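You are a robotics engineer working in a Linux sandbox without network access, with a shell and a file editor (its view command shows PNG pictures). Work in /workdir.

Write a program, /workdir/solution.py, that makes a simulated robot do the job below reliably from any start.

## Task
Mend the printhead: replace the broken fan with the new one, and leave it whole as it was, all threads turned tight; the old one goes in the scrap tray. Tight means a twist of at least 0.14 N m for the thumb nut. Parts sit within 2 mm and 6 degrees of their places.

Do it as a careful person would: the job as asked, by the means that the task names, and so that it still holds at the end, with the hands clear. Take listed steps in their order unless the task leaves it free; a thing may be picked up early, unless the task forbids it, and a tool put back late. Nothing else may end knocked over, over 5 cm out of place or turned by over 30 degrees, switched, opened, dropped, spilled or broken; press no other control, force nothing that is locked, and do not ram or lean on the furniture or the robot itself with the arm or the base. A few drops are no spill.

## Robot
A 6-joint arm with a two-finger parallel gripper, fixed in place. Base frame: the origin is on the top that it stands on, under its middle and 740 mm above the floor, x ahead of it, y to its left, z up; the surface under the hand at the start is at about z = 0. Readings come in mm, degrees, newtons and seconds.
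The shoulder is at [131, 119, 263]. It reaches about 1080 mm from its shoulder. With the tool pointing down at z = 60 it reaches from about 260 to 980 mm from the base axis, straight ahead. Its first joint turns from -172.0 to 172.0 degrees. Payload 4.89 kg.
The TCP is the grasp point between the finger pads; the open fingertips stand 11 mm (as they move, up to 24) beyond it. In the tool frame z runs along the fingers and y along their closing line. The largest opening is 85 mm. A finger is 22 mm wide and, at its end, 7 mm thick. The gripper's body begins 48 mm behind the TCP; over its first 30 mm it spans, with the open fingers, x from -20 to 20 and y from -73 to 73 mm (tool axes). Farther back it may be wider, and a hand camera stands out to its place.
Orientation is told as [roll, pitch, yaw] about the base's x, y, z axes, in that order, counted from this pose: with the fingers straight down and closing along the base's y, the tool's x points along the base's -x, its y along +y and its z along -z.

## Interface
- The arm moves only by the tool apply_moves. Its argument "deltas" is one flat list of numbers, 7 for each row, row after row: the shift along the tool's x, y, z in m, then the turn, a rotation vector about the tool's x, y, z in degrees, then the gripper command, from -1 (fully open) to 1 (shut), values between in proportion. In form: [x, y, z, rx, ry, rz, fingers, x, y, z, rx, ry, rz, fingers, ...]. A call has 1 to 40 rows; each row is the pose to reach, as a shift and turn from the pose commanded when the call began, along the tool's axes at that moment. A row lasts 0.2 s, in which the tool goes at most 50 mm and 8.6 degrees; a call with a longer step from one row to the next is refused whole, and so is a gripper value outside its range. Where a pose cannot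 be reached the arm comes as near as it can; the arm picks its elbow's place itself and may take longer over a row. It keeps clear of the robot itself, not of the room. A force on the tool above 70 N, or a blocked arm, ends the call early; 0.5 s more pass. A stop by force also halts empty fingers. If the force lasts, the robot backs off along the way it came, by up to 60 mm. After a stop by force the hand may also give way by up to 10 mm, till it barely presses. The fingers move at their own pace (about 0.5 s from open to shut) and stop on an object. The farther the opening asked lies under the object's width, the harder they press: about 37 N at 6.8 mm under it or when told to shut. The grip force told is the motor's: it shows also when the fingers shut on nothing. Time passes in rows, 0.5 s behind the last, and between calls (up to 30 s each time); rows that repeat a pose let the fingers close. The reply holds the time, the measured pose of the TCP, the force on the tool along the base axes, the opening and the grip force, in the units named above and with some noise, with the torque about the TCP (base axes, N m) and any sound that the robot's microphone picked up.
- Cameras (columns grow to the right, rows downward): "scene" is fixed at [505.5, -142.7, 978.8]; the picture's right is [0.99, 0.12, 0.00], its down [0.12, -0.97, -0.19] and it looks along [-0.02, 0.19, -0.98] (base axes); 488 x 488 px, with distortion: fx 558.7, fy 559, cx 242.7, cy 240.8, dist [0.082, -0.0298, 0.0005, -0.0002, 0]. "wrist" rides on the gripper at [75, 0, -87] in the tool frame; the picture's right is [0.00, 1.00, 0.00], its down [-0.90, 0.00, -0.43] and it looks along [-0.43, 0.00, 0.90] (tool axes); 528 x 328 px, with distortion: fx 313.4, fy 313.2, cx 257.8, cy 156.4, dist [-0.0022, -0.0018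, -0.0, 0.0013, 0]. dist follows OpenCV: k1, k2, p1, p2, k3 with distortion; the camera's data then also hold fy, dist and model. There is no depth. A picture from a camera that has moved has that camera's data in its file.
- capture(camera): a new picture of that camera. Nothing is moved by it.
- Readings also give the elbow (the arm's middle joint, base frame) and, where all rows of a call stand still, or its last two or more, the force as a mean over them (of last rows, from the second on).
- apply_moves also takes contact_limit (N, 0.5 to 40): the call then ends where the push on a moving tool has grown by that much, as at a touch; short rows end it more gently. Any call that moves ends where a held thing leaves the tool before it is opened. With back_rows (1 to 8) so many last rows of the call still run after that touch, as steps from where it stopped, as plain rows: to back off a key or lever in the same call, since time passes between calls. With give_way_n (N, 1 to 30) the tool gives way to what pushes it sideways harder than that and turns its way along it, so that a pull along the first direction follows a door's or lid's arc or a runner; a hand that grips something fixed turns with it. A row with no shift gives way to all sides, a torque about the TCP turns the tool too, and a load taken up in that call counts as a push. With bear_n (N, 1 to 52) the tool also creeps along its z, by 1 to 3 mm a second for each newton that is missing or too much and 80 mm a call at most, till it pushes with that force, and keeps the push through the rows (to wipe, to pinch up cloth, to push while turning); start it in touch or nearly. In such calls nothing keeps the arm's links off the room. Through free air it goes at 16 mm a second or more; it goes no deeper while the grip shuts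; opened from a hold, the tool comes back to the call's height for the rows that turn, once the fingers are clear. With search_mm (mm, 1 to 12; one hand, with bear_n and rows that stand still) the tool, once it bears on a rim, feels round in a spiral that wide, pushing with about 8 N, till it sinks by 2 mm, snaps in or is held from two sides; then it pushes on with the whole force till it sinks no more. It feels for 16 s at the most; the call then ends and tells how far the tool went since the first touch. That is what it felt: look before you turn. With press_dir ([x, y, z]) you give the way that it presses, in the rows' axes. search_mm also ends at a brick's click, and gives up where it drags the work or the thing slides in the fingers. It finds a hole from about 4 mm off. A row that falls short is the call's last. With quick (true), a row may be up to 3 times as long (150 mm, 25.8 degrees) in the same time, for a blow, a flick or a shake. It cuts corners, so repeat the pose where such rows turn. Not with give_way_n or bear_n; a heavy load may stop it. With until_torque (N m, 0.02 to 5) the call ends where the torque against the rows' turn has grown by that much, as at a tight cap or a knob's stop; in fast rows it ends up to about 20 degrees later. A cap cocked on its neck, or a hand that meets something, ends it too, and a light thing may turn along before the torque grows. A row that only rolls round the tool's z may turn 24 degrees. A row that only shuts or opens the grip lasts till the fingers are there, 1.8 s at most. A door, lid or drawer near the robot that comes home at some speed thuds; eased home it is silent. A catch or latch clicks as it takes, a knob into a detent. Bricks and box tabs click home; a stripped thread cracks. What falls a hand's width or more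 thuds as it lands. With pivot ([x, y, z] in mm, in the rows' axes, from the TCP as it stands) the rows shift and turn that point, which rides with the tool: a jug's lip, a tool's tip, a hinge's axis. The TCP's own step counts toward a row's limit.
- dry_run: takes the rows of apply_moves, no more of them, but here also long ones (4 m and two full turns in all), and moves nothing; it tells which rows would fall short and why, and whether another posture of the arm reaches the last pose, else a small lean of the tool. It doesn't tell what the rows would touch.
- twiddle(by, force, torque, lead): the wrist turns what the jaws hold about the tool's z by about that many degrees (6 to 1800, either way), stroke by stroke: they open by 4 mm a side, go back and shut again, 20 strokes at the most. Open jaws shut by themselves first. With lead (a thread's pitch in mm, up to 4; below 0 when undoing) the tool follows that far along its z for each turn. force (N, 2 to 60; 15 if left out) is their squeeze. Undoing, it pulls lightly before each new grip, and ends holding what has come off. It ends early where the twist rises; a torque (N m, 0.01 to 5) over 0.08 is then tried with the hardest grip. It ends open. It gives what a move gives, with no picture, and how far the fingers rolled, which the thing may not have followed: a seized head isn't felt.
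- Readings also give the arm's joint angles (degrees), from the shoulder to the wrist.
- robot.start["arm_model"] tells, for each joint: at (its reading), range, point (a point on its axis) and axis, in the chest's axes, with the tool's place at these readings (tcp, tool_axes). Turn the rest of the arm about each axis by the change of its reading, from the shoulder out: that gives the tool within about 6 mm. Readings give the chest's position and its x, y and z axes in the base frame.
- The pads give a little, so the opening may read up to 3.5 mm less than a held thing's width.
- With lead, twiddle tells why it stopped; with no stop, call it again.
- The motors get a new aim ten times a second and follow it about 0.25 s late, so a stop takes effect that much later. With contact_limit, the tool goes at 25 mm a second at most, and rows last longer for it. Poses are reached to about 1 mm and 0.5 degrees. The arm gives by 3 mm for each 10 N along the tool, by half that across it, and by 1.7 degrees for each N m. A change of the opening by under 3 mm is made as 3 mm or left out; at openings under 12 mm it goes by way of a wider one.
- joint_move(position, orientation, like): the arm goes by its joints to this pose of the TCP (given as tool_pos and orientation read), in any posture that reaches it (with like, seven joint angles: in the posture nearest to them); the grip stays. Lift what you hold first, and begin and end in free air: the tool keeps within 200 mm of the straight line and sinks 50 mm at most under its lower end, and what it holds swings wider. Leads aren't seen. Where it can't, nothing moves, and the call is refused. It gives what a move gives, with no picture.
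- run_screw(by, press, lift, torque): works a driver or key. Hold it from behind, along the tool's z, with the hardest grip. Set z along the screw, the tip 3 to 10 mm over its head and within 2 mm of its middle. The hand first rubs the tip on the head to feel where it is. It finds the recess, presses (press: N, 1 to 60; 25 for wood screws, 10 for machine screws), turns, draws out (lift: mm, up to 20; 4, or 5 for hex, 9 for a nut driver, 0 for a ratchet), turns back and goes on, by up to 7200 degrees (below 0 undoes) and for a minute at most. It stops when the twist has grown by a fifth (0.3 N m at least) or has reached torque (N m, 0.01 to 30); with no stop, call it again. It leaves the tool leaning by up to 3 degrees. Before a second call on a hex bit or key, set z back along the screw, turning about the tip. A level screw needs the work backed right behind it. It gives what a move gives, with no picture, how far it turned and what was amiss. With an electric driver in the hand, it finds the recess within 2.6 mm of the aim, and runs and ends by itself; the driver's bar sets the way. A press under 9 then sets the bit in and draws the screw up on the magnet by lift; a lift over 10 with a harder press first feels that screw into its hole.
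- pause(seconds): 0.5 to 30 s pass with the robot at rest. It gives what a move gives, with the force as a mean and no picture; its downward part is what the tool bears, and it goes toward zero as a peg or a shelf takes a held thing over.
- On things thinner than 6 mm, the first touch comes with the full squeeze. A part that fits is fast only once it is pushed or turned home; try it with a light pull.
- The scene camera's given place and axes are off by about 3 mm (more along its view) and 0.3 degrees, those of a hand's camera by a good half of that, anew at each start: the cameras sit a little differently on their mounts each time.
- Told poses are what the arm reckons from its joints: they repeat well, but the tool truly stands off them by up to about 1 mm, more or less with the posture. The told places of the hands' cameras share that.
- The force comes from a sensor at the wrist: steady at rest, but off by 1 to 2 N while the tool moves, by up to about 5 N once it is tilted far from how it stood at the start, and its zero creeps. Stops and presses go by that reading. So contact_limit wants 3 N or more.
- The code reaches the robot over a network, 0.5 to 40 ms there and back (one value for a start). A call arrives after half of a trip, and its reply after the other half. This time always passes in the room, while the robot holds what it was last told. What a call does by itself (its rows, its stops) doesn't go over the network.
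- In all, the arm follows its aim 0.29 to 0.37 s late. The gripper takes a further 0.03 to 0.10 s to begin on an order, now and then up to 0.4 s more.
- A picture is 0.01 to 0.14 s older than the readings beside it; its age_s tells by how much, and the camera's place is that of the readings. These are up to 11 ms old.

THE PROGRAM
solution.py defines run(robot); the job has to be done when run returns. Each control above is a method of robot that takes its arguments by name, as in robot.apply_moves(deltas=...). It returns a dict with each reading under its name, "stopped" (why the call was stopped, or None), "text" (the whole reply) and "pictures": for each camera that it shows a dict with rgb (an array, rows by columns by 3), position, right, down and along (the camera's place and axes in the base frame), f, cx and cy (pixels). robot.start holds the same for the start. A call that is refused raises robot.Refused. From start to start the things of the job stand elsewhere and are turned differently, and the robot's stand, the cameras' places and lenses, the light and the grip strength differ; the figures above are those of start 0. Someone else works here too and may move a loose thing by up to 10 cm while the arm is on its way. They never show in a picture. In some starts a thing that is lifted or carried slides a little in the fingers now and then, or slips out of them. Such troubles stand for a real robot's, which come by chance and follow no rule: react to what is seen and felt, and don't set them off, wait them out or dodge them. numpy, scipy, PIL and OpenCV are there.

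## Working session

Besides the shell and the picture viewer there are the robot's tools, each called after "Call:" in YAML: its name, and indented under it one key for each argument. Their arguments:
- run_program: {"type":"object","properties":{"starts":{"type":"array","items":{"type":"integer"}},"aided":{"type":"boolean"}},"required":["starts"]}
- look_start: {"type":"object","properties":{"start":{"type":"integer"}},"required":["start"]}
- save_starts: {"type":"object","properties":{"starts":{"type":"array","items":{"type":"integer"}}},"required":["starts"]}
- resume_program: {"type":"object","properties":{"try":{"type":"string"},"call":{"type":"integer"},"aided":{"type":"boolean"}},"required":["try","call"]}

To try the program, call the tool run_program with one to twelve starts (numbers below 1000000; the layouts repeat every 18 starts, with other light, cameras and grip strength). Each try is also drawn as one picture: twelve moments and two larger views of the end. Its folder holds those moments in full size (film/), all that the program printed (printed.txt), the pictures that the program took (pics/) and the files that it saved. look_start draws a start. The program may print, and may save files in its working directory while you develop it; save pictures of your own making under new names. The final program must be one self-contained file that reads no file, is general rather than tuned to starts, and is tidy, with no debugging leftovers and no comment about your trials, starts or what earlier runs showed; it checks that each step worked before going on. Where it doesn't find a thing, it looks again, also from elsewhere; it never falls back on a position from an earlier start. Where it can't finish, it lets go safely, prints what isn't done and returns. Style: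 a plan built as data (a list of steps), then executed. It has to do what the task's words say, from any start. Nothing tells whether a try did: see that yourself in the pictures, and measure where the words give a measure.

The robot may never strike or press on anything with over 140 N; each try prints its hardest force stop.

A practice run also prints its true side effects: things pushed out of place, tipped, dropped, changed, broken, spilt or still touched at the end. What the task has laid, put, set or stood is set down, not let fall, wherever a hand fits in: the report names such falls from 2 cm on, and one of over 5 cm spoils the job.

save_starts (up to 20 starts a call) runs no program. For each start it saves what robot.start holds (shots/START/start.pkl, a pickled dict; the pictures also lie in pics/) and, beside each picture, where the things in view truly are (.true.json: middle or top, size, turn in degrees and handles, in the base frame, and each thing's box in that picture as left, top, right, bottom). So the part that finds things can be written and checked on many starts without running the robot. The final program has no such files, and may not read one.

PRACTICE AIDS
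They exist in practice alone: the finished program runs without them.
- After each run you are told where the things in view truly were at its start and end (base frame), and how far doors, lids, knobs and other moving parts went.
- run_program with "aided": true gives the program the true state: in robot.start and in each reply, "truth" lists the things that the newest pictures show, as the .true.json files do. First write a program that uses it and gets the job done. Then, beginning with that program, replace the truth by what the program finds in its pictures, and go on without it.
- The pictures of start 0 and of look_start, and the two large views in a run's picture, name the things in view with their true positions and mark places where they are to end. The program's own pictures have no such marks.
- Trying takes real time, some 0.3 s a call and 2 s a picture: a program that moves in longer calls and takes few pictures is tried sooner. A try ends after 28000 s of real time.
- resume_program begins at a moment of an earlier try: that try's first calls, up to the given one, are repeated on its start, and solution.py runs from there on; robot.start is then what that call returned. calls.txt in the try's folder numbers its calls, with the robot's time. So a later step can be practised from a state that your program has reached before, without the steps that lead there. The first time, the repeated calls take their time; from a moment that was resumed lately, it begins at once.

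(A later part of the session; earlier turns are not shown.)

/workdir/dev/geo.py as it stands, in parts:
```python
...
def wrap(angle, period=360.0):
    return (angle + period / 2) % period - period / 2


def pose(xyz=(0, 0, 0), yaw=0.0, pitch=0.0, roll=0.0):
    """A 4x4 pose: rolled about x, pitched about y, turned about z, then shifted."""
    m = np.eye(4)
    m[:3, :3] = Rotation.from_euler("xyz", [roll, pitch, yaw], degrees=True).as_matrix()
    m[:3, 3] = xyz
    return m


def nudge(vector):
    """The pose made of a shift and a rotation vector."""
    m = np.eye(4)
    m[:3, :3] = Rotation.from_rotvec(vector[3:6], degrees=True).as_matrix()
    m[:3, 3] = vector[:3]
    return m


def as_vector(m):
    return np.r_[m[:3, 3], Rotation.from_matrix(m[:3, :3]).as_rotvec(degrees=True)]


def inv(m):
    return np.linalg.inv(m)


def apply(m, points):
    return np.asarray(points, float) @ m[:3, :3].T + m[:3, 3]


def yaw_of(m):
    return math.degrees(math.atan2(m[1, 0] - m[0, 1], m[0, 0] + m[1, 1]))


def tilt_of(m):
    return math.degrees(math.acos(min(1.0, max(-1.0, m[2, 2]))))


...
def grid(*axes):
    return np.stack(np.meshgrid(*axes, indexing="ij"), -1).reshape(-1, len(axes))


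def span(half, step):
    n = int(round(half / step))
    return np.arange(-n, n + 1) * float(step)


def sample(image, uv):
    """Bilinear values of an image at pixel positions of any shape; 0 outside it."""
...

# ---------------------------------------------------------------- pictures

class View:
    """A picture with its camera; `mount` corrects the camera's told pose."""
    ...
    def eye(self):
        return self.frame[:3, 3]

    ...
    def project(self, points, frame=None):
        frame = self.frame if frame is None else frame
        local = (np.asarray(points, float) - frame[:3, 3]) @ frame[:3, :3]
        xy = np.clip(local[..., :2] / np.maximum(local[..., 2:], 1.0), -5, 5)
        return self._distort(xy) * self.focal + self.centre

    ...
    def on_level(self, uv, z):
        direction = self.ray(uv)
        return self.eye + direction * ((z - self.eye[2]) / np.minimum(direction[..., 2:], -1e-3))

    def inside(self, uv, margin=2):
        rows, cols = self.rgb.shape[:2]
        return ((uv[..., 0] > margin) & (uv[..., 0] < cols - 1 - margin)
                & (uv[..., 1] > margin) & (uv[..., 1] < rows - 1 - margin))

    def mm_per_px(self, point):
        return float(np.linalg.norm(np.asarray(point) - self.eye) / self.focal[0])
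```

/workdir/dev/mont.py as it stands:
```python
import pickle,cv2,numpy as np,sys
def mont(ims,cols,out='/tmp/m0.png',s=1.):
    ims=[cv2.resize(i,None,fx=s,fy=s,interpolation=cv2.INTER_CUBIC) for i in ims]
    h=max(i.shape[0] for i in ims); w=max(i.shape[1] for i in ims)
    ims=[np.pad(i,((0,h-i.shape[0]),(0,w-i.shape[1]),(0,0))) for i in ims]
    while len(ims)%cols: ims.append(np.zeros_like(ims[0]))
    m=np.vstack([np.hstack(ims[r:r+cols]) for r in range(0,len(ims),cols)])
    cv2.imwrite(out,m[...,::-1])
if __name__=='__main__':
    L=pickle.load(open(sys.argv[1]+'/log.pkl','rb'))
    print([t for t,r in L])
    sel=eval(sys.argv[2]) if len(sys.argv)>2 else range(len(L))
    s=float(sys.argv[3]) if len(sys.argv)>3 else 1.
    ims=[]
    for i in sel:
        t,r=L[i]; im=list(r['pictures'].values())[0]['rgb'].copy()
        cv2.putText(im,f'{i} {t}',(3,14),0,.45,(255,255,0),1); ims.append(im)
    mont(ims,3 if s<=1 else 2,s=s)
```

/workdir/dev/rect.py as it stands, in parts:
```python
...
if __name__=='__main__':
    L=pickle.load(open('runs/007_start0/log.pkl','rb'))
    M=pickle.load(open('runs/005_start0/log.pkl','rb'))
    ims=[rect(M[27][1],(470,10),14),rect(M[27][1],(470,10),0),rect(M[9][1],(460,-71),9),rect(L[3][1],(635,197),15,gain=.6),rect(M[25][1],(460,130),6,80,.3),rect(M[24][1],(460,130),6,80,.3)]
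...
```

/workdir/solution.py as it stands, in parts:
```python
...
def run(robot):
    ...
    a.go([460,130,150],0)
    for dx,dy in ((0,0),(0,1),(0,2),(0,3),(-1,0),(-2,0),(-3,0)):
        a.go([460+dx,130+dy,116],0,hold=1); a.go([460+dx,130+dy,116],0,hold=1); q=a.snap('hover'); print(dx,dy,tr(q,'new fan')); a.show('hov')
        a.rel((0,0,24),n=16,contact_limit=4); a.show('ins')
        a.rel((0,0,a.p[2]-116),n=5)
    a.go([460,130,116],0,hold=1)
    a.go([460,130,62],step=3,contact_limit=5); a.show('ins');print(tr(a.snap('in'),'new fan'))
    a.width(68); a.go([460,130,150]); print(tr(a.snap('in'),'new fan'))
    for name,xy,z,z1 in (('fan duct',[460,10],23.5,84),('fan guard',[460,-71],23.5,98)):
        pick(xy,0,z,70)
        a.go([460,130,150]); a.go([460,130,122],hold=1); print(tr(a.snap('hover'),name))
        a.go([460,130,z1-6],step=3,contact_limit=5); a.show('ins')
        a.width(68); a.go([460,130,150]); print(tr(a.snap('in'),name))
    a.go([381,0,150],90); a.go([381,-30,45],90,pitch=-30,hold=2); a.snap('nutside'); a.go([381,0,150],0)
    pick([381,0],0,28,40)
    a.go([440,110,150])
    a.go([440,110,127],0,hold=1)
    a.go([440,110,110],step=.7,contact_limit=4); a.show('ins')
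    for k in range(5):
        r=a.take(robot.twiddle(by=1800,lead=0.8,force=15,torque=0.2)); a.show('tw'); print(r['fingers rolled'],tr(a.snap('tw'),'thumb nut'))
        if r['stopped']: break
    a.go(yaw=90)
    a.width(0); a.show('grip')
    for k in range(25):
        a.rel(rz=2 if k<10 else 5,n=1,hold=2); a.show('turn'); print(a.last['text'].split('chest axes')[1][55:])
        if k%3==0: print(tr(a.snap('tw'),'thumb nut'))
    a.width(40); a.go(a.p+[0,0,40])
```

View /tmp/m0.png

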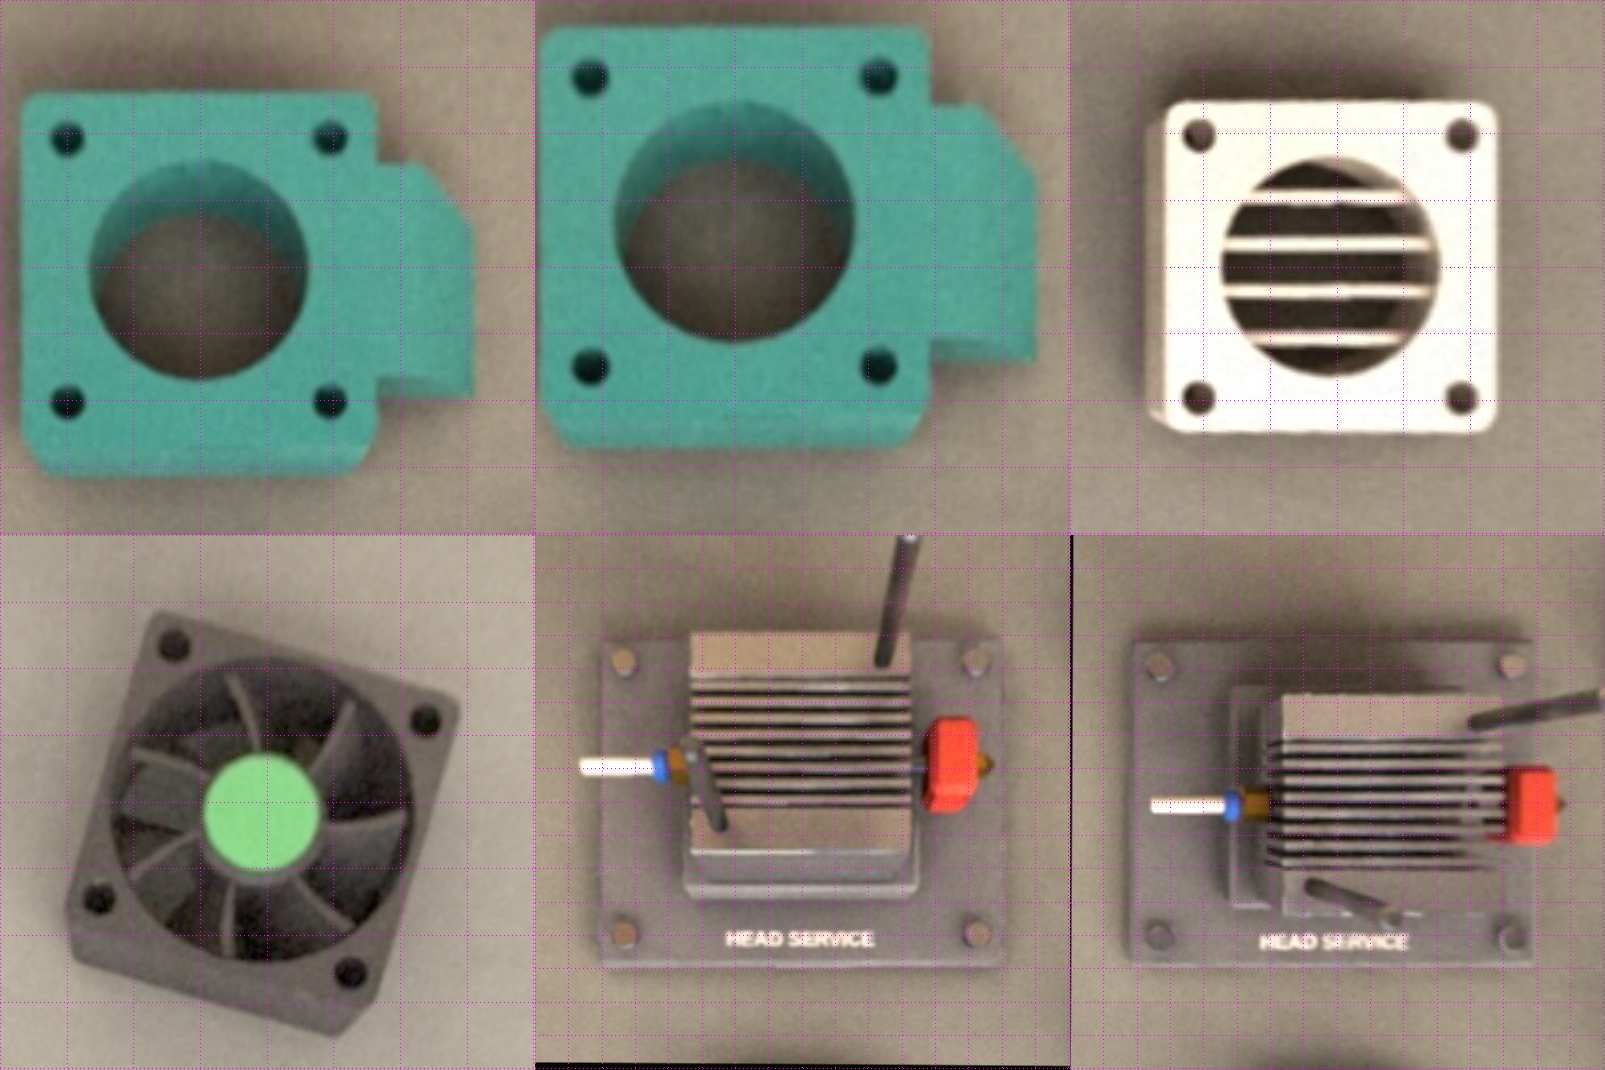

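```bash
cd /workdir; cat > dev/shapes.py <<'EOF'
from geo import *
#--
# ---------------------------------------------------------------- edge models
# A part's frame lies in the middle of its top face, z up. The head's frame lies on the
# bench under the stack, with x towards the duct's spout.

HOLES = [(20, 20), (-20, -20), (20, -20), (-20, 20)]
STUDS = HOLES[:2]
STUD_TOP = 91.0
NUT_RADIUS, NUT_HEIGHT, KNURL_HEIGHT = 10.9, 15.0, 11.0


class Outline:
    """Edge points with their outward normals; `wall` points show only from their own side."""

    def __init__(self, points, normals, wall=False, group=0):
        self.points = np.asarray(points, float)
        self.normals = np.asarray(normals, float)
        self.wall = np.broadcast_to(wall, len(self.points))
        self.group = np.broadcast_to(group, len(self.points))

    def __add__(self, other):
        return Outline(np.vstack([self.points, other.points]), np.vstack([self.normals, other.normals]),
                       np.r_[self.wall, other.wall], np.r_[self.group, other.group + self.group.max() + 1])

    def where(self, keep):
        return Outline(self.points[keep], self.normals[keep], self.wall[keep], self.group[keep])

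    def at(self, m):
        return Outline(apply(m, self.points), self.normals @ m[:3, :3].T, self.wall, self.group)

    def seen_from(self, eye):
        sight = eye - self.points
        facing = (sight * self.normals).sum(1) / np.linalg.norm(sight, axis=1)
        return self.where(~self.wall | (facing > 0.12))

    def past(self, eye, middle, radius, low, high):
        """Without the points that an upright cylinder hides from the eye."""
        keep = np.ones(len(self.points), bool)
        for z in np.linspace(low, high, 5):
            share = (z - self.points[:, 2]) / (eye[2] - self.points[:, 2])
            crossing = self.points[:, :2] + share[:, None] * (eye - self.points)[:, :2]
            keep &= (share <= 0) | (np.linalg.norm(crossing - middle, axis=1) > radius)
        return self.where(keep)


def circles(radius, z=0.0, middles=((0, 0),), wall=False, pitch=2.0):
    turn = np.linspace(0, 2 * np.pi, max(16, int(2 * np.pi * radius / pitch)), endpoint=False)
    normals = np.column_stack([np.cos(turn), np.sin(turn), 0 * turn])
    return Outline(np.vstack([normals * radius + (x, y, z) for x, y in middles]),
                   np.tile(normals, (len(middles), 1)), wall)


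def rectangle(half_x, half_y, z=0.0, corner=3.5, wall=False, pitch=2.0):
    points, normals = [], []
    for sign in (1, -1):
        for s in span(half_y - corner - pitch / 2, pitch):
            points.append((sign * half_x, s, z))
            normals.append((sign, 0, 0))
        for s in span(half_x - corner - pitch / 2, pitch):
            points.append((s, sign * half_y, z))
            normals.append((0, sign, 0))
    return Outline(points, normals, wall)


def lines_along_x(xs, ys, z=0.0):
    points = [(x, y, z) for y in ys for x in xs]
    return Outline(points, [(0, np.sign(y), 0) for _, y, _ in points])


def plate(half, height, opening):
    return (circles(2.5, 0, HOLES) + rectangle(half, half) + rectangle(half, half, -height, wall=True)
            + circles(opening))


def duct_outline():
    body = plate(27, 14, 16.5)
    body = body.where((body.points[:, 0] < 26) | (np.abs(body.points[:, 1]) > 18))
    return body + lines_along_x((29, 30.5, 32), (-16, 16))


def guard_outline():
    body = plate(25, 9, 16.5)
    on_bar = (np.abs(np.abs(body.points[:, 1:2]) - (3.6, 10.8)) < 2.2).any(1)
    return body.where(~((body.group == 3) & on_bar))


FAN_OUTLINE = plate(25, 15, 23) + circles(8.7, pitch=1.5)
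NUT_OUTLINE = circles(2.4) + circles(NUT_RADIUS, pitch=1.2) + circles(NUT_RADIUS, -KNURL_HEIGHT, wall=True, pitch=1.2)
OUTLINES = {"nut": NUT_OUTLINE, "guard": guard_outline(), "duct": duct_outline(),
            "old fan": FAN_OUTLINE, "new fan": FAN_OUTLINE,
            "tray": rectangle(55, 60, pitch=5) + rectangle(55, 60, -30, wall=True, pitch=5)}


def head_outline(eye):
    """The whole head's guard and nuts as an eye at this place of the head's frame sees them."""
    guard = OUTLINES["guard"].where(~OUTLINES["guard"].wall).at(pose((0, 0, 84)))
    for stud in STUDS:
        guard = guard.past(eye, stud, NUT_RADIUS + 1.5, 84.1, 99)
    return guard + circles(2.4, 99, STUDS) + circles(NUT_RADIUS, 99, STUDS, pitch=1.2)


# ---------------------------------------------------------------- fitting edge models

def image_normals(view, outline, frame=None):
    uv = view.project(outline.points, frame)
    tangent = view.project(outline.points + 0.05 * outline.tangents, frame) - uv
    tangent /= np.linalg.norm(tangent, axis=1, keepdims=True) + 1e-9
    return uv, np.column_stack([tangent[:, 1], -tangent[:, 0]])
EOF
python3 - <<'EOF'
s=open('/workdir/dev/shapes.py').read()
i=s.index("def image_normals")
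s=s[:i]+'''def in_picture(view, outline, m, frame=None):
    """Pixels of an outline at pose m, and the unit normals there."""
    tangents = np.cross((0, 0, 1), outline.normals)
    uv = view.project(apply(m, outline.points), frame)
    along = view.project(apply(m, outline.points + 0.05 * tangents), frame) - uv
    along /= np.linalg.norm(along, axis=1, keepdims=True) + 1e-9
    return uv, np.column_stack([-along[:, 1], along[:, 0]])


def find_edges(view, uv, normals, reach):
    """For each pixel the likeliest edge along its normal: how far off it lies, and a weight."""
    steps = span(reach + 1, 0.5)
    across = np.column_stack([normals[:, 1], -normals[:, 0]])
    line = uv[:, None] + steps[:, None] * normals[:, None]
    profile = sum(sample(view.smooth, line + k * across[:, None]) for k in (-0.8, 0, 0.8)) / 3
    slope = np.sqrt(((profile[:, 2:] - profile[:, :-2]) ** 2).mean(2))
    before, here, after = slope[:, :-2], slope[:, 1:-1], slope[:, 2:]
    steps = steps[2:-2]
    merit = np.where((here >= before) & (here > after), np.sqrt(here) * np.exp(-(steps / reach) ** 2), 0)
    pick = (np.arange(len(uv)), merit.argmax(1))
    bend = np.minimum(before[pick] - 2 * here[pick] + after[pick], -1e-6)
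    offset = steps[pick[1]] + np.clip(0.25 * (before[pick] - after[pick]) / bend, -0.5, 0.5)
    weight = here[pick] ** 2 / (here[pick] ** 2 + 3.5 ** 2)
    return offset, weight * (merit[pick] > 0) * view.inside(uv, reach + 3)


def fit_edges(sights, spread, reaches=(4, 3, 2, 2, 1.5)):
    """Least squares of edge models against pictures.

    `sights(x)` gives (view, outline, pose, camera frame) for the unknowns x, whose prior
    is zero with the given spread. Each group of edges may also seem a little wider or
    narrower, as blur and glare make it. Returns x and the share of edge points that fit.
    """
    count = len(spread)
    x, share = np.zeros(count), 0.0
    for reach in reaches:
        now = sights(x)
        varied = [sights(x + 0.01 * step) for step in np.eye(count)]
        rows, offsets, weights, groups = [], [], [], []
        for k, (view, outline, m, frame) in enumerate(now):
            uv, normals = in_picture(view, outline, m, frame)
            offset, weight = find_edges(view, uv, normals, reach)
            moved = [view.project(apply(v[k][2], outline.points), v[k][3]) for v in varied]
            rows.append(np.column_stack([((p - uv) * normals).sum(1) / 0.01 for p in moved]))
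            offsets.append(offset)
            weights.append(weight)
            groups.append(outline.group)
        offsets, weights, groups = map(np.concatenate, (offsets, weights, groups))
        matrix = np.hstack([np.vstack(rows), np.eye(groups.max() + 1)[groups]])
        prior = np.r_[np.asarray(spread, float) ** -2, np.full(groups.max() + 1, 0.15 ** -2)]
        change = np.zeros(len(prior))
        for scale in (reach, reach / 2, reach / 4, reach / 4):
            trust = weights / (1 + ((offsets - matrix @ change) / scale) ** 2) ** 2 / 0.5 ** 2
            pull = matrix.T @ (trust * offsets)
            pull[:count] -= prior[:count] * x
            change = np.linalg.solve(matrix.T @ (trust[:, None] * matrix) + np.diag(prior), pull)
        x = x + change[:count]
        share = float(np.mean(np.minimum(1, 1.5 * weights) * (np.abs(offsets - matrix @ change) < 0.8)))
    return x, share


def refine(view, outline, guess, spread, reaches=(4, 3, 2, 2, 1.5)):
    """The pose near `guess` at which the outline fits the picture, and how well (0 to 1)."""
    seen = outline.seen_from(apply(inv(guess), view.eye))
    x, share = fit_edges(lambda x: [(view, seen, guess @ nudge(x), view.frame)], spread, reaches)
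    return guess @ nudge(x), share


def edge_field(view, blur):
    """For each pixel the strength (0 to 1) and direction of its edge, as a 2x2 tensor's entries."""
    soft = cv2.GaussianBlur(view.rgb, (0, 0), 1.0)
    gx, gy = (cv2.Sobel(soft, cv2.CV_32F, *axis, ksize=3) / 8 for axis in ((1, 0), (0, 1)))
    tensor = np.dstack([(gx * gx).mean(2), (gx * gy).mean(2), (gy * gy).mean(2)])
    strength = tensor[..., :1] + tensor[..., 2:]
    tensor /= np.sqrt(strength * (strength + 12.0 ** 2)) + 1e-6
    return cv2.GaussianBlur(tensor, (0, 0), blur)


def best_poses(view, outline, guesses, shifts, keep=3):
    """The few best of all guesses, each tried with all shifts (base frame)."""
    step = np.min(np.linalg.norm(shifts[1:] - shifts[0], axis=1))
    field = edge_field(view, max(0.6, 0.5 * step / view.mm_per_px(guesses[0][:3, 3])))
    ranked = []
    for guess in guesses:
        seen = outline.seen_from(apply(inv(guess), view.eye))
        seen = seen.where(np.arange(len(seen.points)) % 2 == 0)
        nx, ny = in_picture(view, seen, guess)[1].T
        tensors = sample(field, view.project(apply(guess, seen.points) + shifts[:, None]))
        scores = (tensors * np.column_stack([nx * nx - 0.5 * ny * ny, 3 * nx * ny, ny * ny - 0.5 * nx * nx])).sum((1, 2))
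        ranked.append((scores.max() / len(nx), pose(shifts[scores.argmax()]) @ guess))
    return [m for _, m in sorted(ranked, key=lambda entry: -entry[0])[:keep]]


def calibrate(views, head):
    """The camera's true seat on its mount, and the head's pose, from views all round the head."""
    outlines = [head_outline(apply(inv(head), view.eye)) for view in views]

    def sights(x):
        return [(view, outline, head @ nudge(x[:6]), view.frame @ nudge(x[6:]))
                for view, outline in zip(views, outlines)]

    x, share = fit_edges(sights, (5, 5, 0.05, 0.1, 0.1, 5, 3, 3, 3, 0.3, 0.3, 0.3), (6, 5, 4, 3, 2, 2, 1.5, 1.5))
    return inv(views[0].told) @ views[0].frame @ nudge(x[6:]), head @ nudge(x[:6]), share
'''
open('/workdir/dev/shapes.py','w').write(s)
EOF
cat > dev/t1.py <<'EOF'
import sys,pickle,time; sys.path.insert(0,'dev')
from shapes import *
from mont import mont
np.set_printoptions(precision=2,suppress=True,linewidth=160)
def draw(v,o,m,h=90,s=2.5):
    o=o.seen_from(apply(inv(m),v.eye))
    uv,n=in_picture(v,o,m); c=uv.mean(0).astype(int)
    im=cv2.resize(cv2.getRectSubPix((255*(v.rgb/255)**.7).astype(np.uint8),(2*h,2*h),(c[0]-.5,c[1]-.5)),None,fx=s,fy=s,interpolation=cv2.INTER_CUBIC)
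    for p in uv: cv2.circle(im,tuple(np.round(((p-c+h+.5)*s-.5)*4).astype(int)),4,(255,0,255),-1,cv2.LINE_AA,2)
    return im
if __name__=='__main__':
    A=pickle.load(open('runs/002_start0/log.pkl','rb'))
    vs=[View(r['pictures']['wrist']) for t,r in A[1:5]]
    t=time.time(); mount,head,sh=calibrate(vs,pose((460,130,0))); print(as_vector(mount),as_vector(head),sh,time.time()-t)
    ims=[]
    for t,r in A[0:8]:
        v=View(r['pictures']['wrist'],mount); o=head_outline(apply(inv(head),v.eye))
        m,s=refine(v,o,head,(3,3,3,.01,.01,3)); print(t,as_vector(m),round(s,2))
    ims.append(draw(View(A[2][1]['pictures']['wrist'],mount),head_outline(apply(inv(head),View(A[2][1]['pictures']['wrist'],mount).eye)),head))
    L=pickle.load(open('runs/007_start0/log.pkl','rb'))
    M=pickle.load(open('runs/005_start0/log.pkl','rb'))
    names={'thumb nut':'nut','fan guard':'guard','fan duct':'duct','broken fan':'old fan','new fan':'new fan'}
    for LL,i,nm in [(M,0,'thumb nut'),(M,1,'thumb nut'),(M,2,'thumb nut'),(M,6,'fan guard'),(M,7,'fan guard'),(M,9,'fan guard'),(M,13,'fan duct'),(M,14,'fan duct'),(M,16,'fan duct'),(M,27,'fan duct'),(M,28,'fan duct'),(M,20,'broken fan'),(M,21,'broken fan'),(M,23,'broken fan'),(L,1,'new fan'),(L,3,'new fan'),(L,5,'new fan'),(L,7,'new fan'),(L,8,'new fan'),(L,9,'new fan'),(L,10,'new fan'),(L,19,'fan duct'),(L,25,'thumb nut')]:
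        r=LL[i][1]; v=View(r['pictures']['wrist'],mount)
        th=min([x for x in r['truth'] if x['name']==nm],key=lambda x:np.linalg.norm(np.array(x['centre'])-v.eye-v.frame[:3,2]*130))
        c=np.array(th['centre'])+[0,0,th['size'][2]/2]
        if nm=='fan duct': c[0]-=9.6
        g=pose(c,th['yaw']); o=OUTLINES[names[nm]]
        t=time.time()
        g=best_poses(v,o,[g@pose((2.3,-3.1,0),a) for a in (-9,-3,3,9)],grid(span(9,1.5),span(9,1.5),[0]),1)[0]
        m,s=refine(v,o,g,(3,3,3,2,2,3)); print(i,nm,c,th['yaw'],th['tilt'],m[:3,3],round(yaw_of(m),2),'tilt',round(tilt_of(m),2),'share',round(s,2),round(time.time()-t,2))
        if (LL is M and i in (0,2,7,14,20)) or (LL is L and i in (9,19,25)): ims.append(draw(v,o,m))
    mont(ims,3)
EOF
python3 dev/t1.py
```

```text
[ 0.11  0.1  -2.37 -0.06  0.12  0.06] [458.96 130.39  -0.     0.19  -0.     0.07] 0.8942820429801941 0.05172586441040039
high [458.77 130.83  -0.46   0.19  -0.     0.03] 0.81
top0 [458.84 130.41   0.22   0.19  -0.    -0.  ] 0.91
top90 [458.92 130.24   0.18   0.19  -0.     0.07] 0.9
top-90 [458.98 130.29   0.02   0.19  -0.     0.09] 0.94
top-140 [459.   130.64   0.07   0.19  -0.     0.06] 0.85
side0 [459.   130.54  -0.5    0.19  -0.     0.38] 0.96
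side90 [460.15 129.18   0.99   0.19  -0.     0.17] 0.82
side135 [460.25 130.16   0.34   0.19  -0.     0.16] 0.84
0 thumb nut [481.  150.  137.5] 2.0 1 [481.61 149.74 136.29] -1.0 tilt 2.55 share 0.79 0.03
1 thumb nut [382.  -70.   15.5] 2.0 0 [382.1  -69.91  13.99] 5.0 tilt 1.5 share 0.83 0.02
2 thumb nut [382.  -70.   15.5] 2.0 0 [381.53 -69.66  14.37] -7.0 tilt 1.01 share 0.91 0.02
6 fan guard [460.  130.   84.5] 0.0 0 [458.84 129.56  84.75] -0.03 tilt 0.27 share 0.81 0.02
7 fan guard [460.  130.  145.5] 0.0 0 [459.22 129.46 145.97] -0.05 tilt 0.1 share 0.82 0.02
9 fan guard [460.  -71.    9.5] 0.0 0 [459.16 -70.5    9.53] -0.06 tilt 0.26 share 1.0 0.02
13 fan duct [459.4 130.   75. ] 0.0 0 [458.77 130.07  75.31] -0.0 tilt 0.41 share 0.8 0.02
14 fan duct [459.4 130.  151. ] 0.0 0 [459.07 130.12 150.9 ] -0.04 tilt 0.24 share 0.85 0.02
16 fan duct [460.4  10.   14. ] 0.0 0 [459.11   9.76  14.44] 0.07 tilt 0.32 share 1.0 0.03
27 fan duct [460.4  10.   14. ] 0.0 0 [459.29   9.8   14.23] 0.07 tilt 0.34 share 0.91 0.02
28 fan duct [460.4  10.   14. ] 0.0 0 [459.2   10.02  14.31] 0.08 tilt 0.31 share 0.99 0.02
20 broken fan [460.  130.   61.5] 0.0 0 [458.59 129.8   61.9 ] 0.49 tilt 0.65 share 0.72 0.02
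21 broken fan [459.  130.  150.5] 0.0 0 [458.38 129.86 151.24] 0.29 tilt 0.14 share 0.79 0.03
23 broken fan [550.  -70.   15.5] 0.0 0 [548.99 -69.51  15.56] 0.3 tilt 0.16 share 0.93 0.02
1 new fan [635.  197.   15.5] -107.0 0 [633.62 196.47  15.46] -106.41 tilt 0.48 share 0.83 0.02
3 new fan [635.  197.   15.5] -107.0 0 [633.95 196.23  15.36] -106.55 tilt 0.56 share 0.95 0.03
5 new fan [635.  197.   15.5] -107.0 0 [633.7  196.22  15.4 ] -106.47 tilt 0.2 share 0.99 0.02
7 new fan [635.  197.   15.5] -107.0 0 [633.85 196.23  15.23] -106.5 tilt 0.38 share 0.88 0.02
8 new fan [635.  197.   15.5] -107.0 0 [634.18 196.61  15.31] -106.98 tilt 0.22 share 0.7 0.03
9 new fan [460.  129.  104.5] -90.0 0 [459.25 129.32 104.36] -90.11 tilt 0.14 share 0.71 0.03
10 new fan [460.  131.  104.5] -90.0 0 [459.63 130.87 104.77] -89.74 tilt 0.27 share 0.72 0.02
19 fan duct [461.4 129.  110. ] 0.0 3 [460.73 129.52 110.56] 0.0 tilt 2.87 share 0.81 0.02
25 thumb nut [381.    0.   15.5] -4.0 2 [381.22   0.63  13.76] -13.0 tilt 1.79 share 0.87 0.02
```

View /tmp/m0.png

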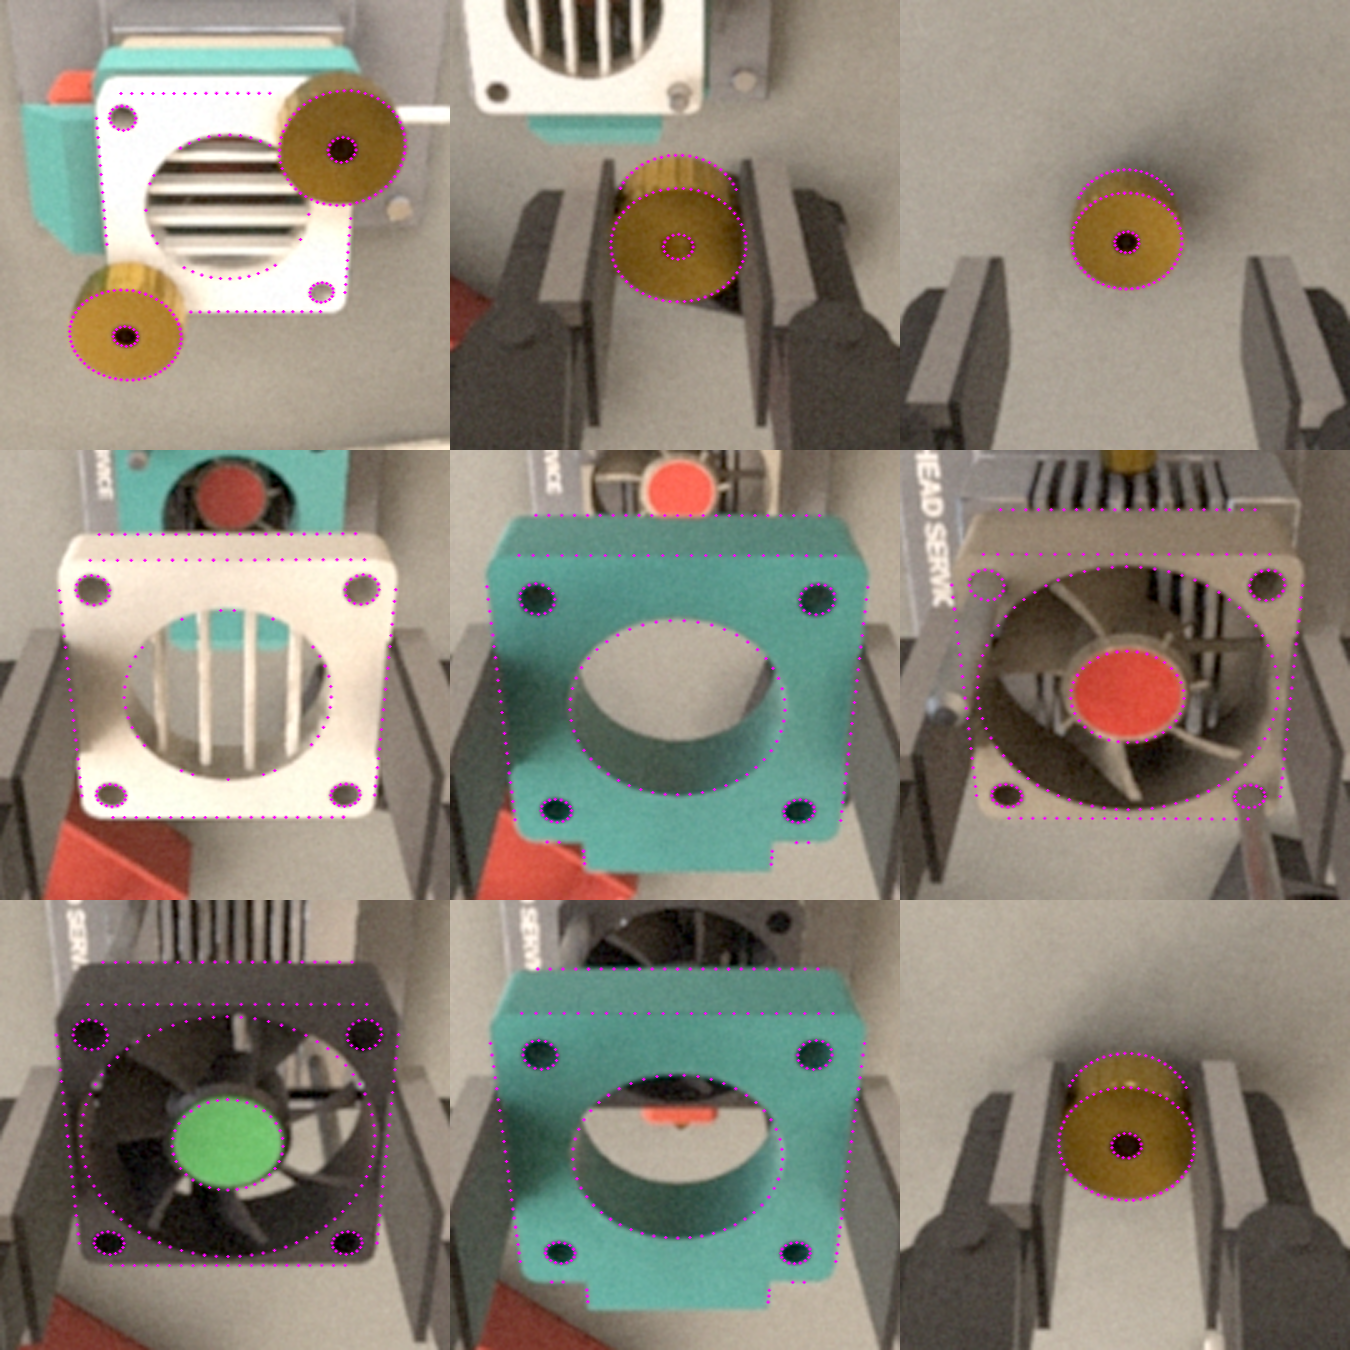

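Call:
save_starts:
  starts: [18,19,20,21,22,23,24,25,26,27,28,29,30,31,32,33,34,35]

```text
shots/18: start.pkl, pics/000_scene.true.json, pics/000_wrist.true.json
shots/19: start.pkl, pics/000_scene.true.json, pics/000_wrist.true.json
shots/20: start.pkl, pics/000_scene.true.json, pics/000_wrist.true.json
shots/21: start.pkl, pics/000_scene.true.json, pics/000_wrist.true.json
shots/22: start.pkl, pics/000_scene.true.json, pics/000_wrist.true.json
shots/23: start.pkl, pics/000_scene.true.json, pics/000_wrist.true.json
shots/24: start.pkl, pics/000_scene.true.json, pics/000_wrist.true.json
shots/25: start.pkl, pics/000_scene.true.json, pics/000_wrist.true.json
shots/26: start.pkl, pics/000_scene.true.json, pics/000_wrist.true.json
shots/27: start.pkl, pics/000_scene.true.json, pics/000_wrist.true.json
shots/28: start.pkl, pics/000_scene.true.json, pics/000_wrist.true.json
shots/29: start.pkl, pics/000_scene.true.json, pics/000_wrist.true.json
shots/30: start.pkl, pics/000_scene.true.json, pics/000_wrist.true.json
shots/31: start.pkl, pics/000_scene.true.json, pics/000_wrist.true.json
shots/32: start.pkl, pics/000_scene.true.json, pics/000_wrist.true.json
shots/33: start.pkl, pics/000_scene.true.json, pics/000_wrist.true.json
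shots/34: start.pkl, pics/000_scene.true.json, pics/000_wrist.true.json
shots/35: start.pkl, pics/000_scene.true.json, pics/000_wrist.true.json
```

```bash
cd /workdir; cat > dev/find.py <<'EOF'
from shapes import *
#--
# ---------------------------------------------------------------- colours

def disc(radius):
    size = 2 * max(1, int(round(radius))) + 1
    return cv2.getStructuringElement(cv2.MORPH_ELLIPSE, (size, size))


class Colours:
    """Masks of a picture's colours, judged against the bench, its commonest plain grey."""

    def __init__(self, view):
        soft = cv2.GaussianBlur(view.rgb, (0, 0), 1.3) + 8
        level = np.log(soft)
        steep = np.sqrt(sum((cv2.Sobel(level, cv2.CV_32F, *axis, ksize=3) / 8) ** 2
                            for axis in ((1, 0), (0, 1))).max(2))
        grey = soft.mean(2)
        dull = (steep < 0.02) & (np.ptp(soft, axis=2) < 0.38 * grey) & (grey > 65) & (grey < 205)
        bench = np.median(soft[dull] if dull.sum() > 500 else soft.reshape(-1, 3), axis=0)
        r, g, b = np.moveaxis((view.smooth + 8) / bench, 2, 0)
        light = (r + g + b) / 3
        tint = (np.maximum(np.maximum(r, g), b) - np.minimum(np.minimum(r, g), b)) / light
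        self.masks = {
            "brass": (b < 0.68 * g) & (r > 1.05 * g) & (r < 1.9 * g),
            "teal": (g > 1.4 * r) & (b > 0.76 * g) & (b < 1.15 * g),
            "green": (g > 1.3 * r) & (b < 0.74 * g) & (g > 0.6),
            "red": (r > 1.9 * g) & (r > 1.9 * b),
            "white": (light > min(1.4, 235 / bench.mean())) & (tint < 0.35),
            "black": (light < 0.5) & (tint < 0.45),
            "bench": (light > 0.55) & (light < 1.4) & (tint < 0.16) & (steep < 0.035),
        }
        self.view = view
        self.paper = self._paper()

    def _paper(self):
        """Where large white sheets are, with all that is drawn on them."""
        white = cv2.morphologyEx(self.masks["white"].astype(np.uint8), cv2.MORPH_CLOSE, disc(2))
        white = cv2.morphologyEx(white, cv2.MORPH_OPEN, disc(2))
        paper = np.zeros_like(white)
        for contour in cv2.findContours(white, cv2.RETR_EXTERNAL, cv2.CHAIN_APPROX_SIMPLE)[0]:
            hull = cv2.convexHull(contour)
            corners = self.view.on_level(hull[:, 0].astype(float), 100.0)[:, :2]
            if cv2.contourArea(corners.astype(np.float32)) > 6000:
                cv2.fillConvexPoly(paper, hull, 1)
        return paper > 0

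    def share(self, colour, points):
        """Which part of these points of the base frame shows this colour."""
        mask = self.paper if colour == "paper" else self.masks[colour]
        uv = self.view.project(points)
        uv = uv[self.view.inside(uv, 0)]
        return float(sample(mask.astype(np.float32), uv).mean()) if len(uv) else 0.0

    def blobs(self, colour, z, least, most):
        """Middles, on level z, of the patches of a colour whose area (mm2) is in this range."""
        mask = cv2.morphologyEx(self.masks[colour].astype(np.uint8), cv2.MORPH_CLOSE, disc(1))
        _, _, stats, middles = cv2.connectedComponentsWithStats(mask)
        found = []
        for pixels, uv in zip(stats[1:, cv2.CC_STAT_AREA], middles[1:]):
            if pixels < 8:
                continue
            here, right, below = self.view.on_level(uv + [(0, 0), (1, 0), (0, 1)], z)
            if least < pixels * abs(np.cross(right - here, below - here)[2]) < most:
                found.append(here)
        return found


def guess_heads(colours):
    """Rough poses of what looks like the whole printhead, the likeliest first."""
    nuts = colours.blobs("brass", 96, 120, 1300)
    top = np.column_stack([grid(span(24, 4), span(24, 4)), np.full(169, 84.0)])
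    spout = np.column_stack([grid([30, 34, 38], span(12, 4)), np.full(21, 71.0)])
    around = circles(95, 20, pitch=10).points
    ranked = []
    for a in nuts:
        for b in nuts:
            gap = np.linalg.norm(a - b)
            if not 46 < gap < 68:
                continue
            head = pose((*(a + b)[:2] / 2, 0), math.degrees(math.atan2(*(a - b)[1::-1])) - 45)
            white, teal = colours.share("white", apply(head, top)), colours.share("teal", apply(head, spout))
            paper = max(colours.share("paper", apply(head, around)), colours.share("white", apply(head, around)))
            score = min(white, 0.4) + 0.6 * teal - 2 * paper - abs(gap - 56.6) / 40
            if white > 0.15 and score > 0:
                ranked.append((score, head))
    return [head for _, head in sorted(ranked, key=lambda entry: -entry[0])]
EOF
cat > dev/t2.py <<'EOF'
import sys,pickle,time,json; sys.path.insert(0,'dev')
from find import *
from mont import mont
np.set_printoptions(precision=0,suppress=True,linewidth=160)
def paint(C):
    im=(C.view.rgb*.5).astype(np.uint8)
    for k,c in dict(bench=(70,70,130),black=(0,0,0),white=(255,255,255),brass=(255,200,0),teal=(0,255,255),green=(0,255,0),red=(255,0,0)).items(): im[C.masks[k]]=c
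    im[C.paper&~ndimage.binary_erosion(C.paper)]=(255,0,255)
    return im
if __name__=='__main__':
  ims=[]
  for i in range(36):
    d=pickle.load(open(f'shots/{i}/start.pkl','rb'))
    t={x['name']:x for x in json.load(open(f'shots/{i}/pics/000_scene.true.json'))['things'] if 'centre' in x}
    out=f'{i}'
    for cam in ('scene','wrist'):
        C=Colours(View(d['pictures'][cam])); H=guess_heads(C)
        out+=f' | {cam} {len(H)} '+' '.join(f"{np.r_[h[:2,3]-t['fan guard']['centre'][:2],wrap(yaw_of(h)-t['fan guard']['yaw'])]}" for h in H[:2])
        if cam=='scene':
            G=[p for p in C.blobs('green',15,100,450) if C.share('paper',p[None])<.5]
            out+=f" fan {t['new fan']['centre'][:2]} {[np.round(p[:2]-t['new fan']['centre'][:2]).tolist() for p in G]} tray {len(C.blobs('red',15,5000,25000))}"
        if i in (1,7,14,20,24,27): ims.append(paint(C))
    print(out)
  mont(ims[0::2]+ims[1::2],6,s=.55)
EOF
python3 dev/t2.py
```

```text
0 | scene 2 [ 3. -1.  0.] [   3.   -1. -180.] fan [582.0, 179.0] [[2.0, -2.0]] tray 1 | wrist 2 [-1. -2. -0.] [ -1.  -2. 180.]
1 | scene 1 [-0. -4. -2.] fan [373.0, 279.0] [[1.0, -5.0]] tray 0 | wrist 0 
2 | scene 2 [-4. -4. -0.] [ -4.  -4. 180.] fan [64.0, -517.0] [[-5.0, -4.0]] tray 1 | wrist 2 [0. 1. 0.] [   0.    1. -180.]
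3 | scene 2 [-4.  7. -0.] [ -4.   7. 180.] fan [303.0, 674.0] [[-5.0, 7.0]] tray 1 | wrist 0 
4 | scene 2 [ 4. -3.  0.] [   4.   -3. -180.] fan [641.0, 158.0] [[4.0, -4.0]] tray 1 | wrist 0 
5 | scene 2 [7. 3. 0.] [   7.    3. -180.] fan [165.0, -540.0] [[6.0, 3.0]] tray 1 | wrist 0 
6 | scene 2 [ 0. -5.  1.] [   0.   -5. -179.] fan [467.0, -314.0] [[-1.0, -4.0]] tray 1 | wrist 0 
7 | scene 2 [ 4. -4.  0.] [   4.   -4. -180.] fan [546.0, -333.0] [[3.0, -5.0]] tray 1 | wrist 2 [-0. -1. -0.] [ -0.  -1. 180.]
8 | scene 2 [1. 0. 0.] [   1.    0. -180.] fan [634.0, 139.0] [[104.0, 212.0], [1.0, -0.0]] tray 1 | wrist 0 
9 | scene 2 [ 0. -1.  1.] [   0.   -1. -179.] fan [547.0, -369.0] [[-2.0, 1.0]] tray 1 | wrist 2 [ 3. -3. -0.] [  3.  -3. 180.]
10 | scene 2 [ 5. -4. -0.] [  5.  -4. 180.] fan [197.0, 811.0] [[4.0, -6.0]] tray 1 | wrist 2 [-3. -5. -0.] [ -3.  -5. 180.]
11 | scene 2 [ 3. -1. -0.] [  3.  -1. 180.] fan [312.0, -306.0] [[359.0, 200.0], [2.0, -2.0]] tray 1 | wrist 0 
12 | scene 2 [ 2. -3. -2.] [  2.  -3. 178.] fan [67.0, 725.0] [[2.0, -4.0]] tray 1 | wrist 2 [-4. -5. -0.] [ -4.  -5. 180.]
13 | scene 2 [-7.  4.  1.] [  -7.    4. -179.] fan [37.0, 780.0] [[-7.0, 4.0]] tray 1 | wrist 0 
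14 | scene 2 [ 2. -5.  1.] [   2.   -5. -179.] fan [530.0, -29.0] [[3.0, -6.0]] tray 1 | wrist 2 [-2. -1. -0.] [ -2.  -1. 180.]
15 | scene 2 [ 4. -0. -1.] [  4.  -0. 179.] fan [232.0, 647.0] [[3.0, -1.0]] tray 1 | wrist 2 [ 0. -7.  7.] [   0.   -7. -173.]
16 | scene 2 [ 0.  4. -0.] [  0.   4. 180.] fan [443.0, 214.0] [[-0.0, 4.0]] tray 1 | wrist 0 
17 | scene 2 [ 4.  3. -0.] [  4.   3. 180.] fan [96.0, -481.0] [[3.0, 3.0]] tray 1 | wrist 0 
18 | scene 2 [-4.  1. -0.] [ -4.   1. 180.] fan [582.0, 179.0] [[-4.0, -0.0]] tray 1 | wrist 0 
19 | scene 2 [ 7. -3.  0.] [   7.   -3. -180.] fan [373.0, 279.0] [[6.0, -3.0]] tray 1 | wrist 0 
20 | scene 2 [ 2.  1. -0.] [  2.   1. 180.] fan [64.0, -517.0] [[2.0, -0.0]] tray 1 | wrist 0 
21 | scene 2 [-8.  4.  0.] [  -8.    4. -180.] fan [303.0, 674.0] [[-10.0, 5.0]] tray 1 | wrist 0 
22 | scene 2 [-3. -7. -1.] [ -3.  -7. 179.] fan [641.0, 158.0] [[-4.0, -6.0]] tray 1 | wrist 0 
23 | scene 2 [-1. -5.  0.] [  -1.   -5. -180.] fan [165.0, -540.0] [[-2.0, -6.0]] tray 1 | wrist 0 
24 | scene 2 [ 4. -1. -0.] [  4.  -1. 180.] fan [467.0, -314.0] [[2.0, -1.0]] tray 1 | wrist 2 [-1.  3. -0.] [ -1.   3. 180.]
25 | scene 2 [-1.  3. -2.] [ -1.   3. 178.] fan [546.0, -333.0] [[453.0, -388.0], [-1.0, 2.0]] tray 1 | wrist 0 
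26 | scene 2 [ 1.  1. -0.] [  1.   1. 180.] fan [634.0, 139.0] [[2.0, -0.0]] tray 1 | wrist 0 
27 | scene 2 [-2. -1.  0.] [  -2.   -1. -180.] fan [547.0, -369.0] [[-3.0, -2.0]] tray 1 | wrist 0 
28 | scene 2 [-0.  5.  0.] [  -0.    5. -180.] fan [197.0, 811.0] [[-2.0, 4.0]] tray 1 | wrist 0 
29 | scene 1 [-5.  9.  1.] fan [312.0, -306.0] [[-2.0, 8.0]] tray 1 | wrist 2 [-1. -2.  0.] [  -1.   -2. -180.]
30 | scene 2 [ 1. -2.  0.] [   1.   -2. -180.] fan [67.0, 725.0] [[0.0, -4.0]] tray 1 | wrist 0 
31 | scene 2 [ 1.  4. -1.] [  1.   4. 179.] fan [37.0, 780.0] [[0.0, 3.0]] tray 1 | wrist 0 
32 | scene 2 [-4. -8.  0.] [  -4.   -8. -180.] fan [530.0, -29.0] [[-4.0, -7.0]] tray 1 | wrist 0 
33 | scene 2 [-4.  0.  0.] [  -4.    0. -180.] fan [232.0, 647.0] [[-5.0, -0.0]] tray 1 | wrist 0 
34 | scene 2 [ 0. -8. -2.] [  0.  -8. 178.] fan [442.0, 214.0] [[999.0, -110.0], [920.0, -75.0], [956.0, -157.0], [919.0, -167.0], [776.0, -128.0], [2.0, -9.0]] tray 0 | wrist 0 
35 | scene 2 [-2. -3. -1.] [ -2.  -3. 179.] fan [96.0, -481.0] [[-2.0, -5.0]] tray 1 | wrist 0 
```

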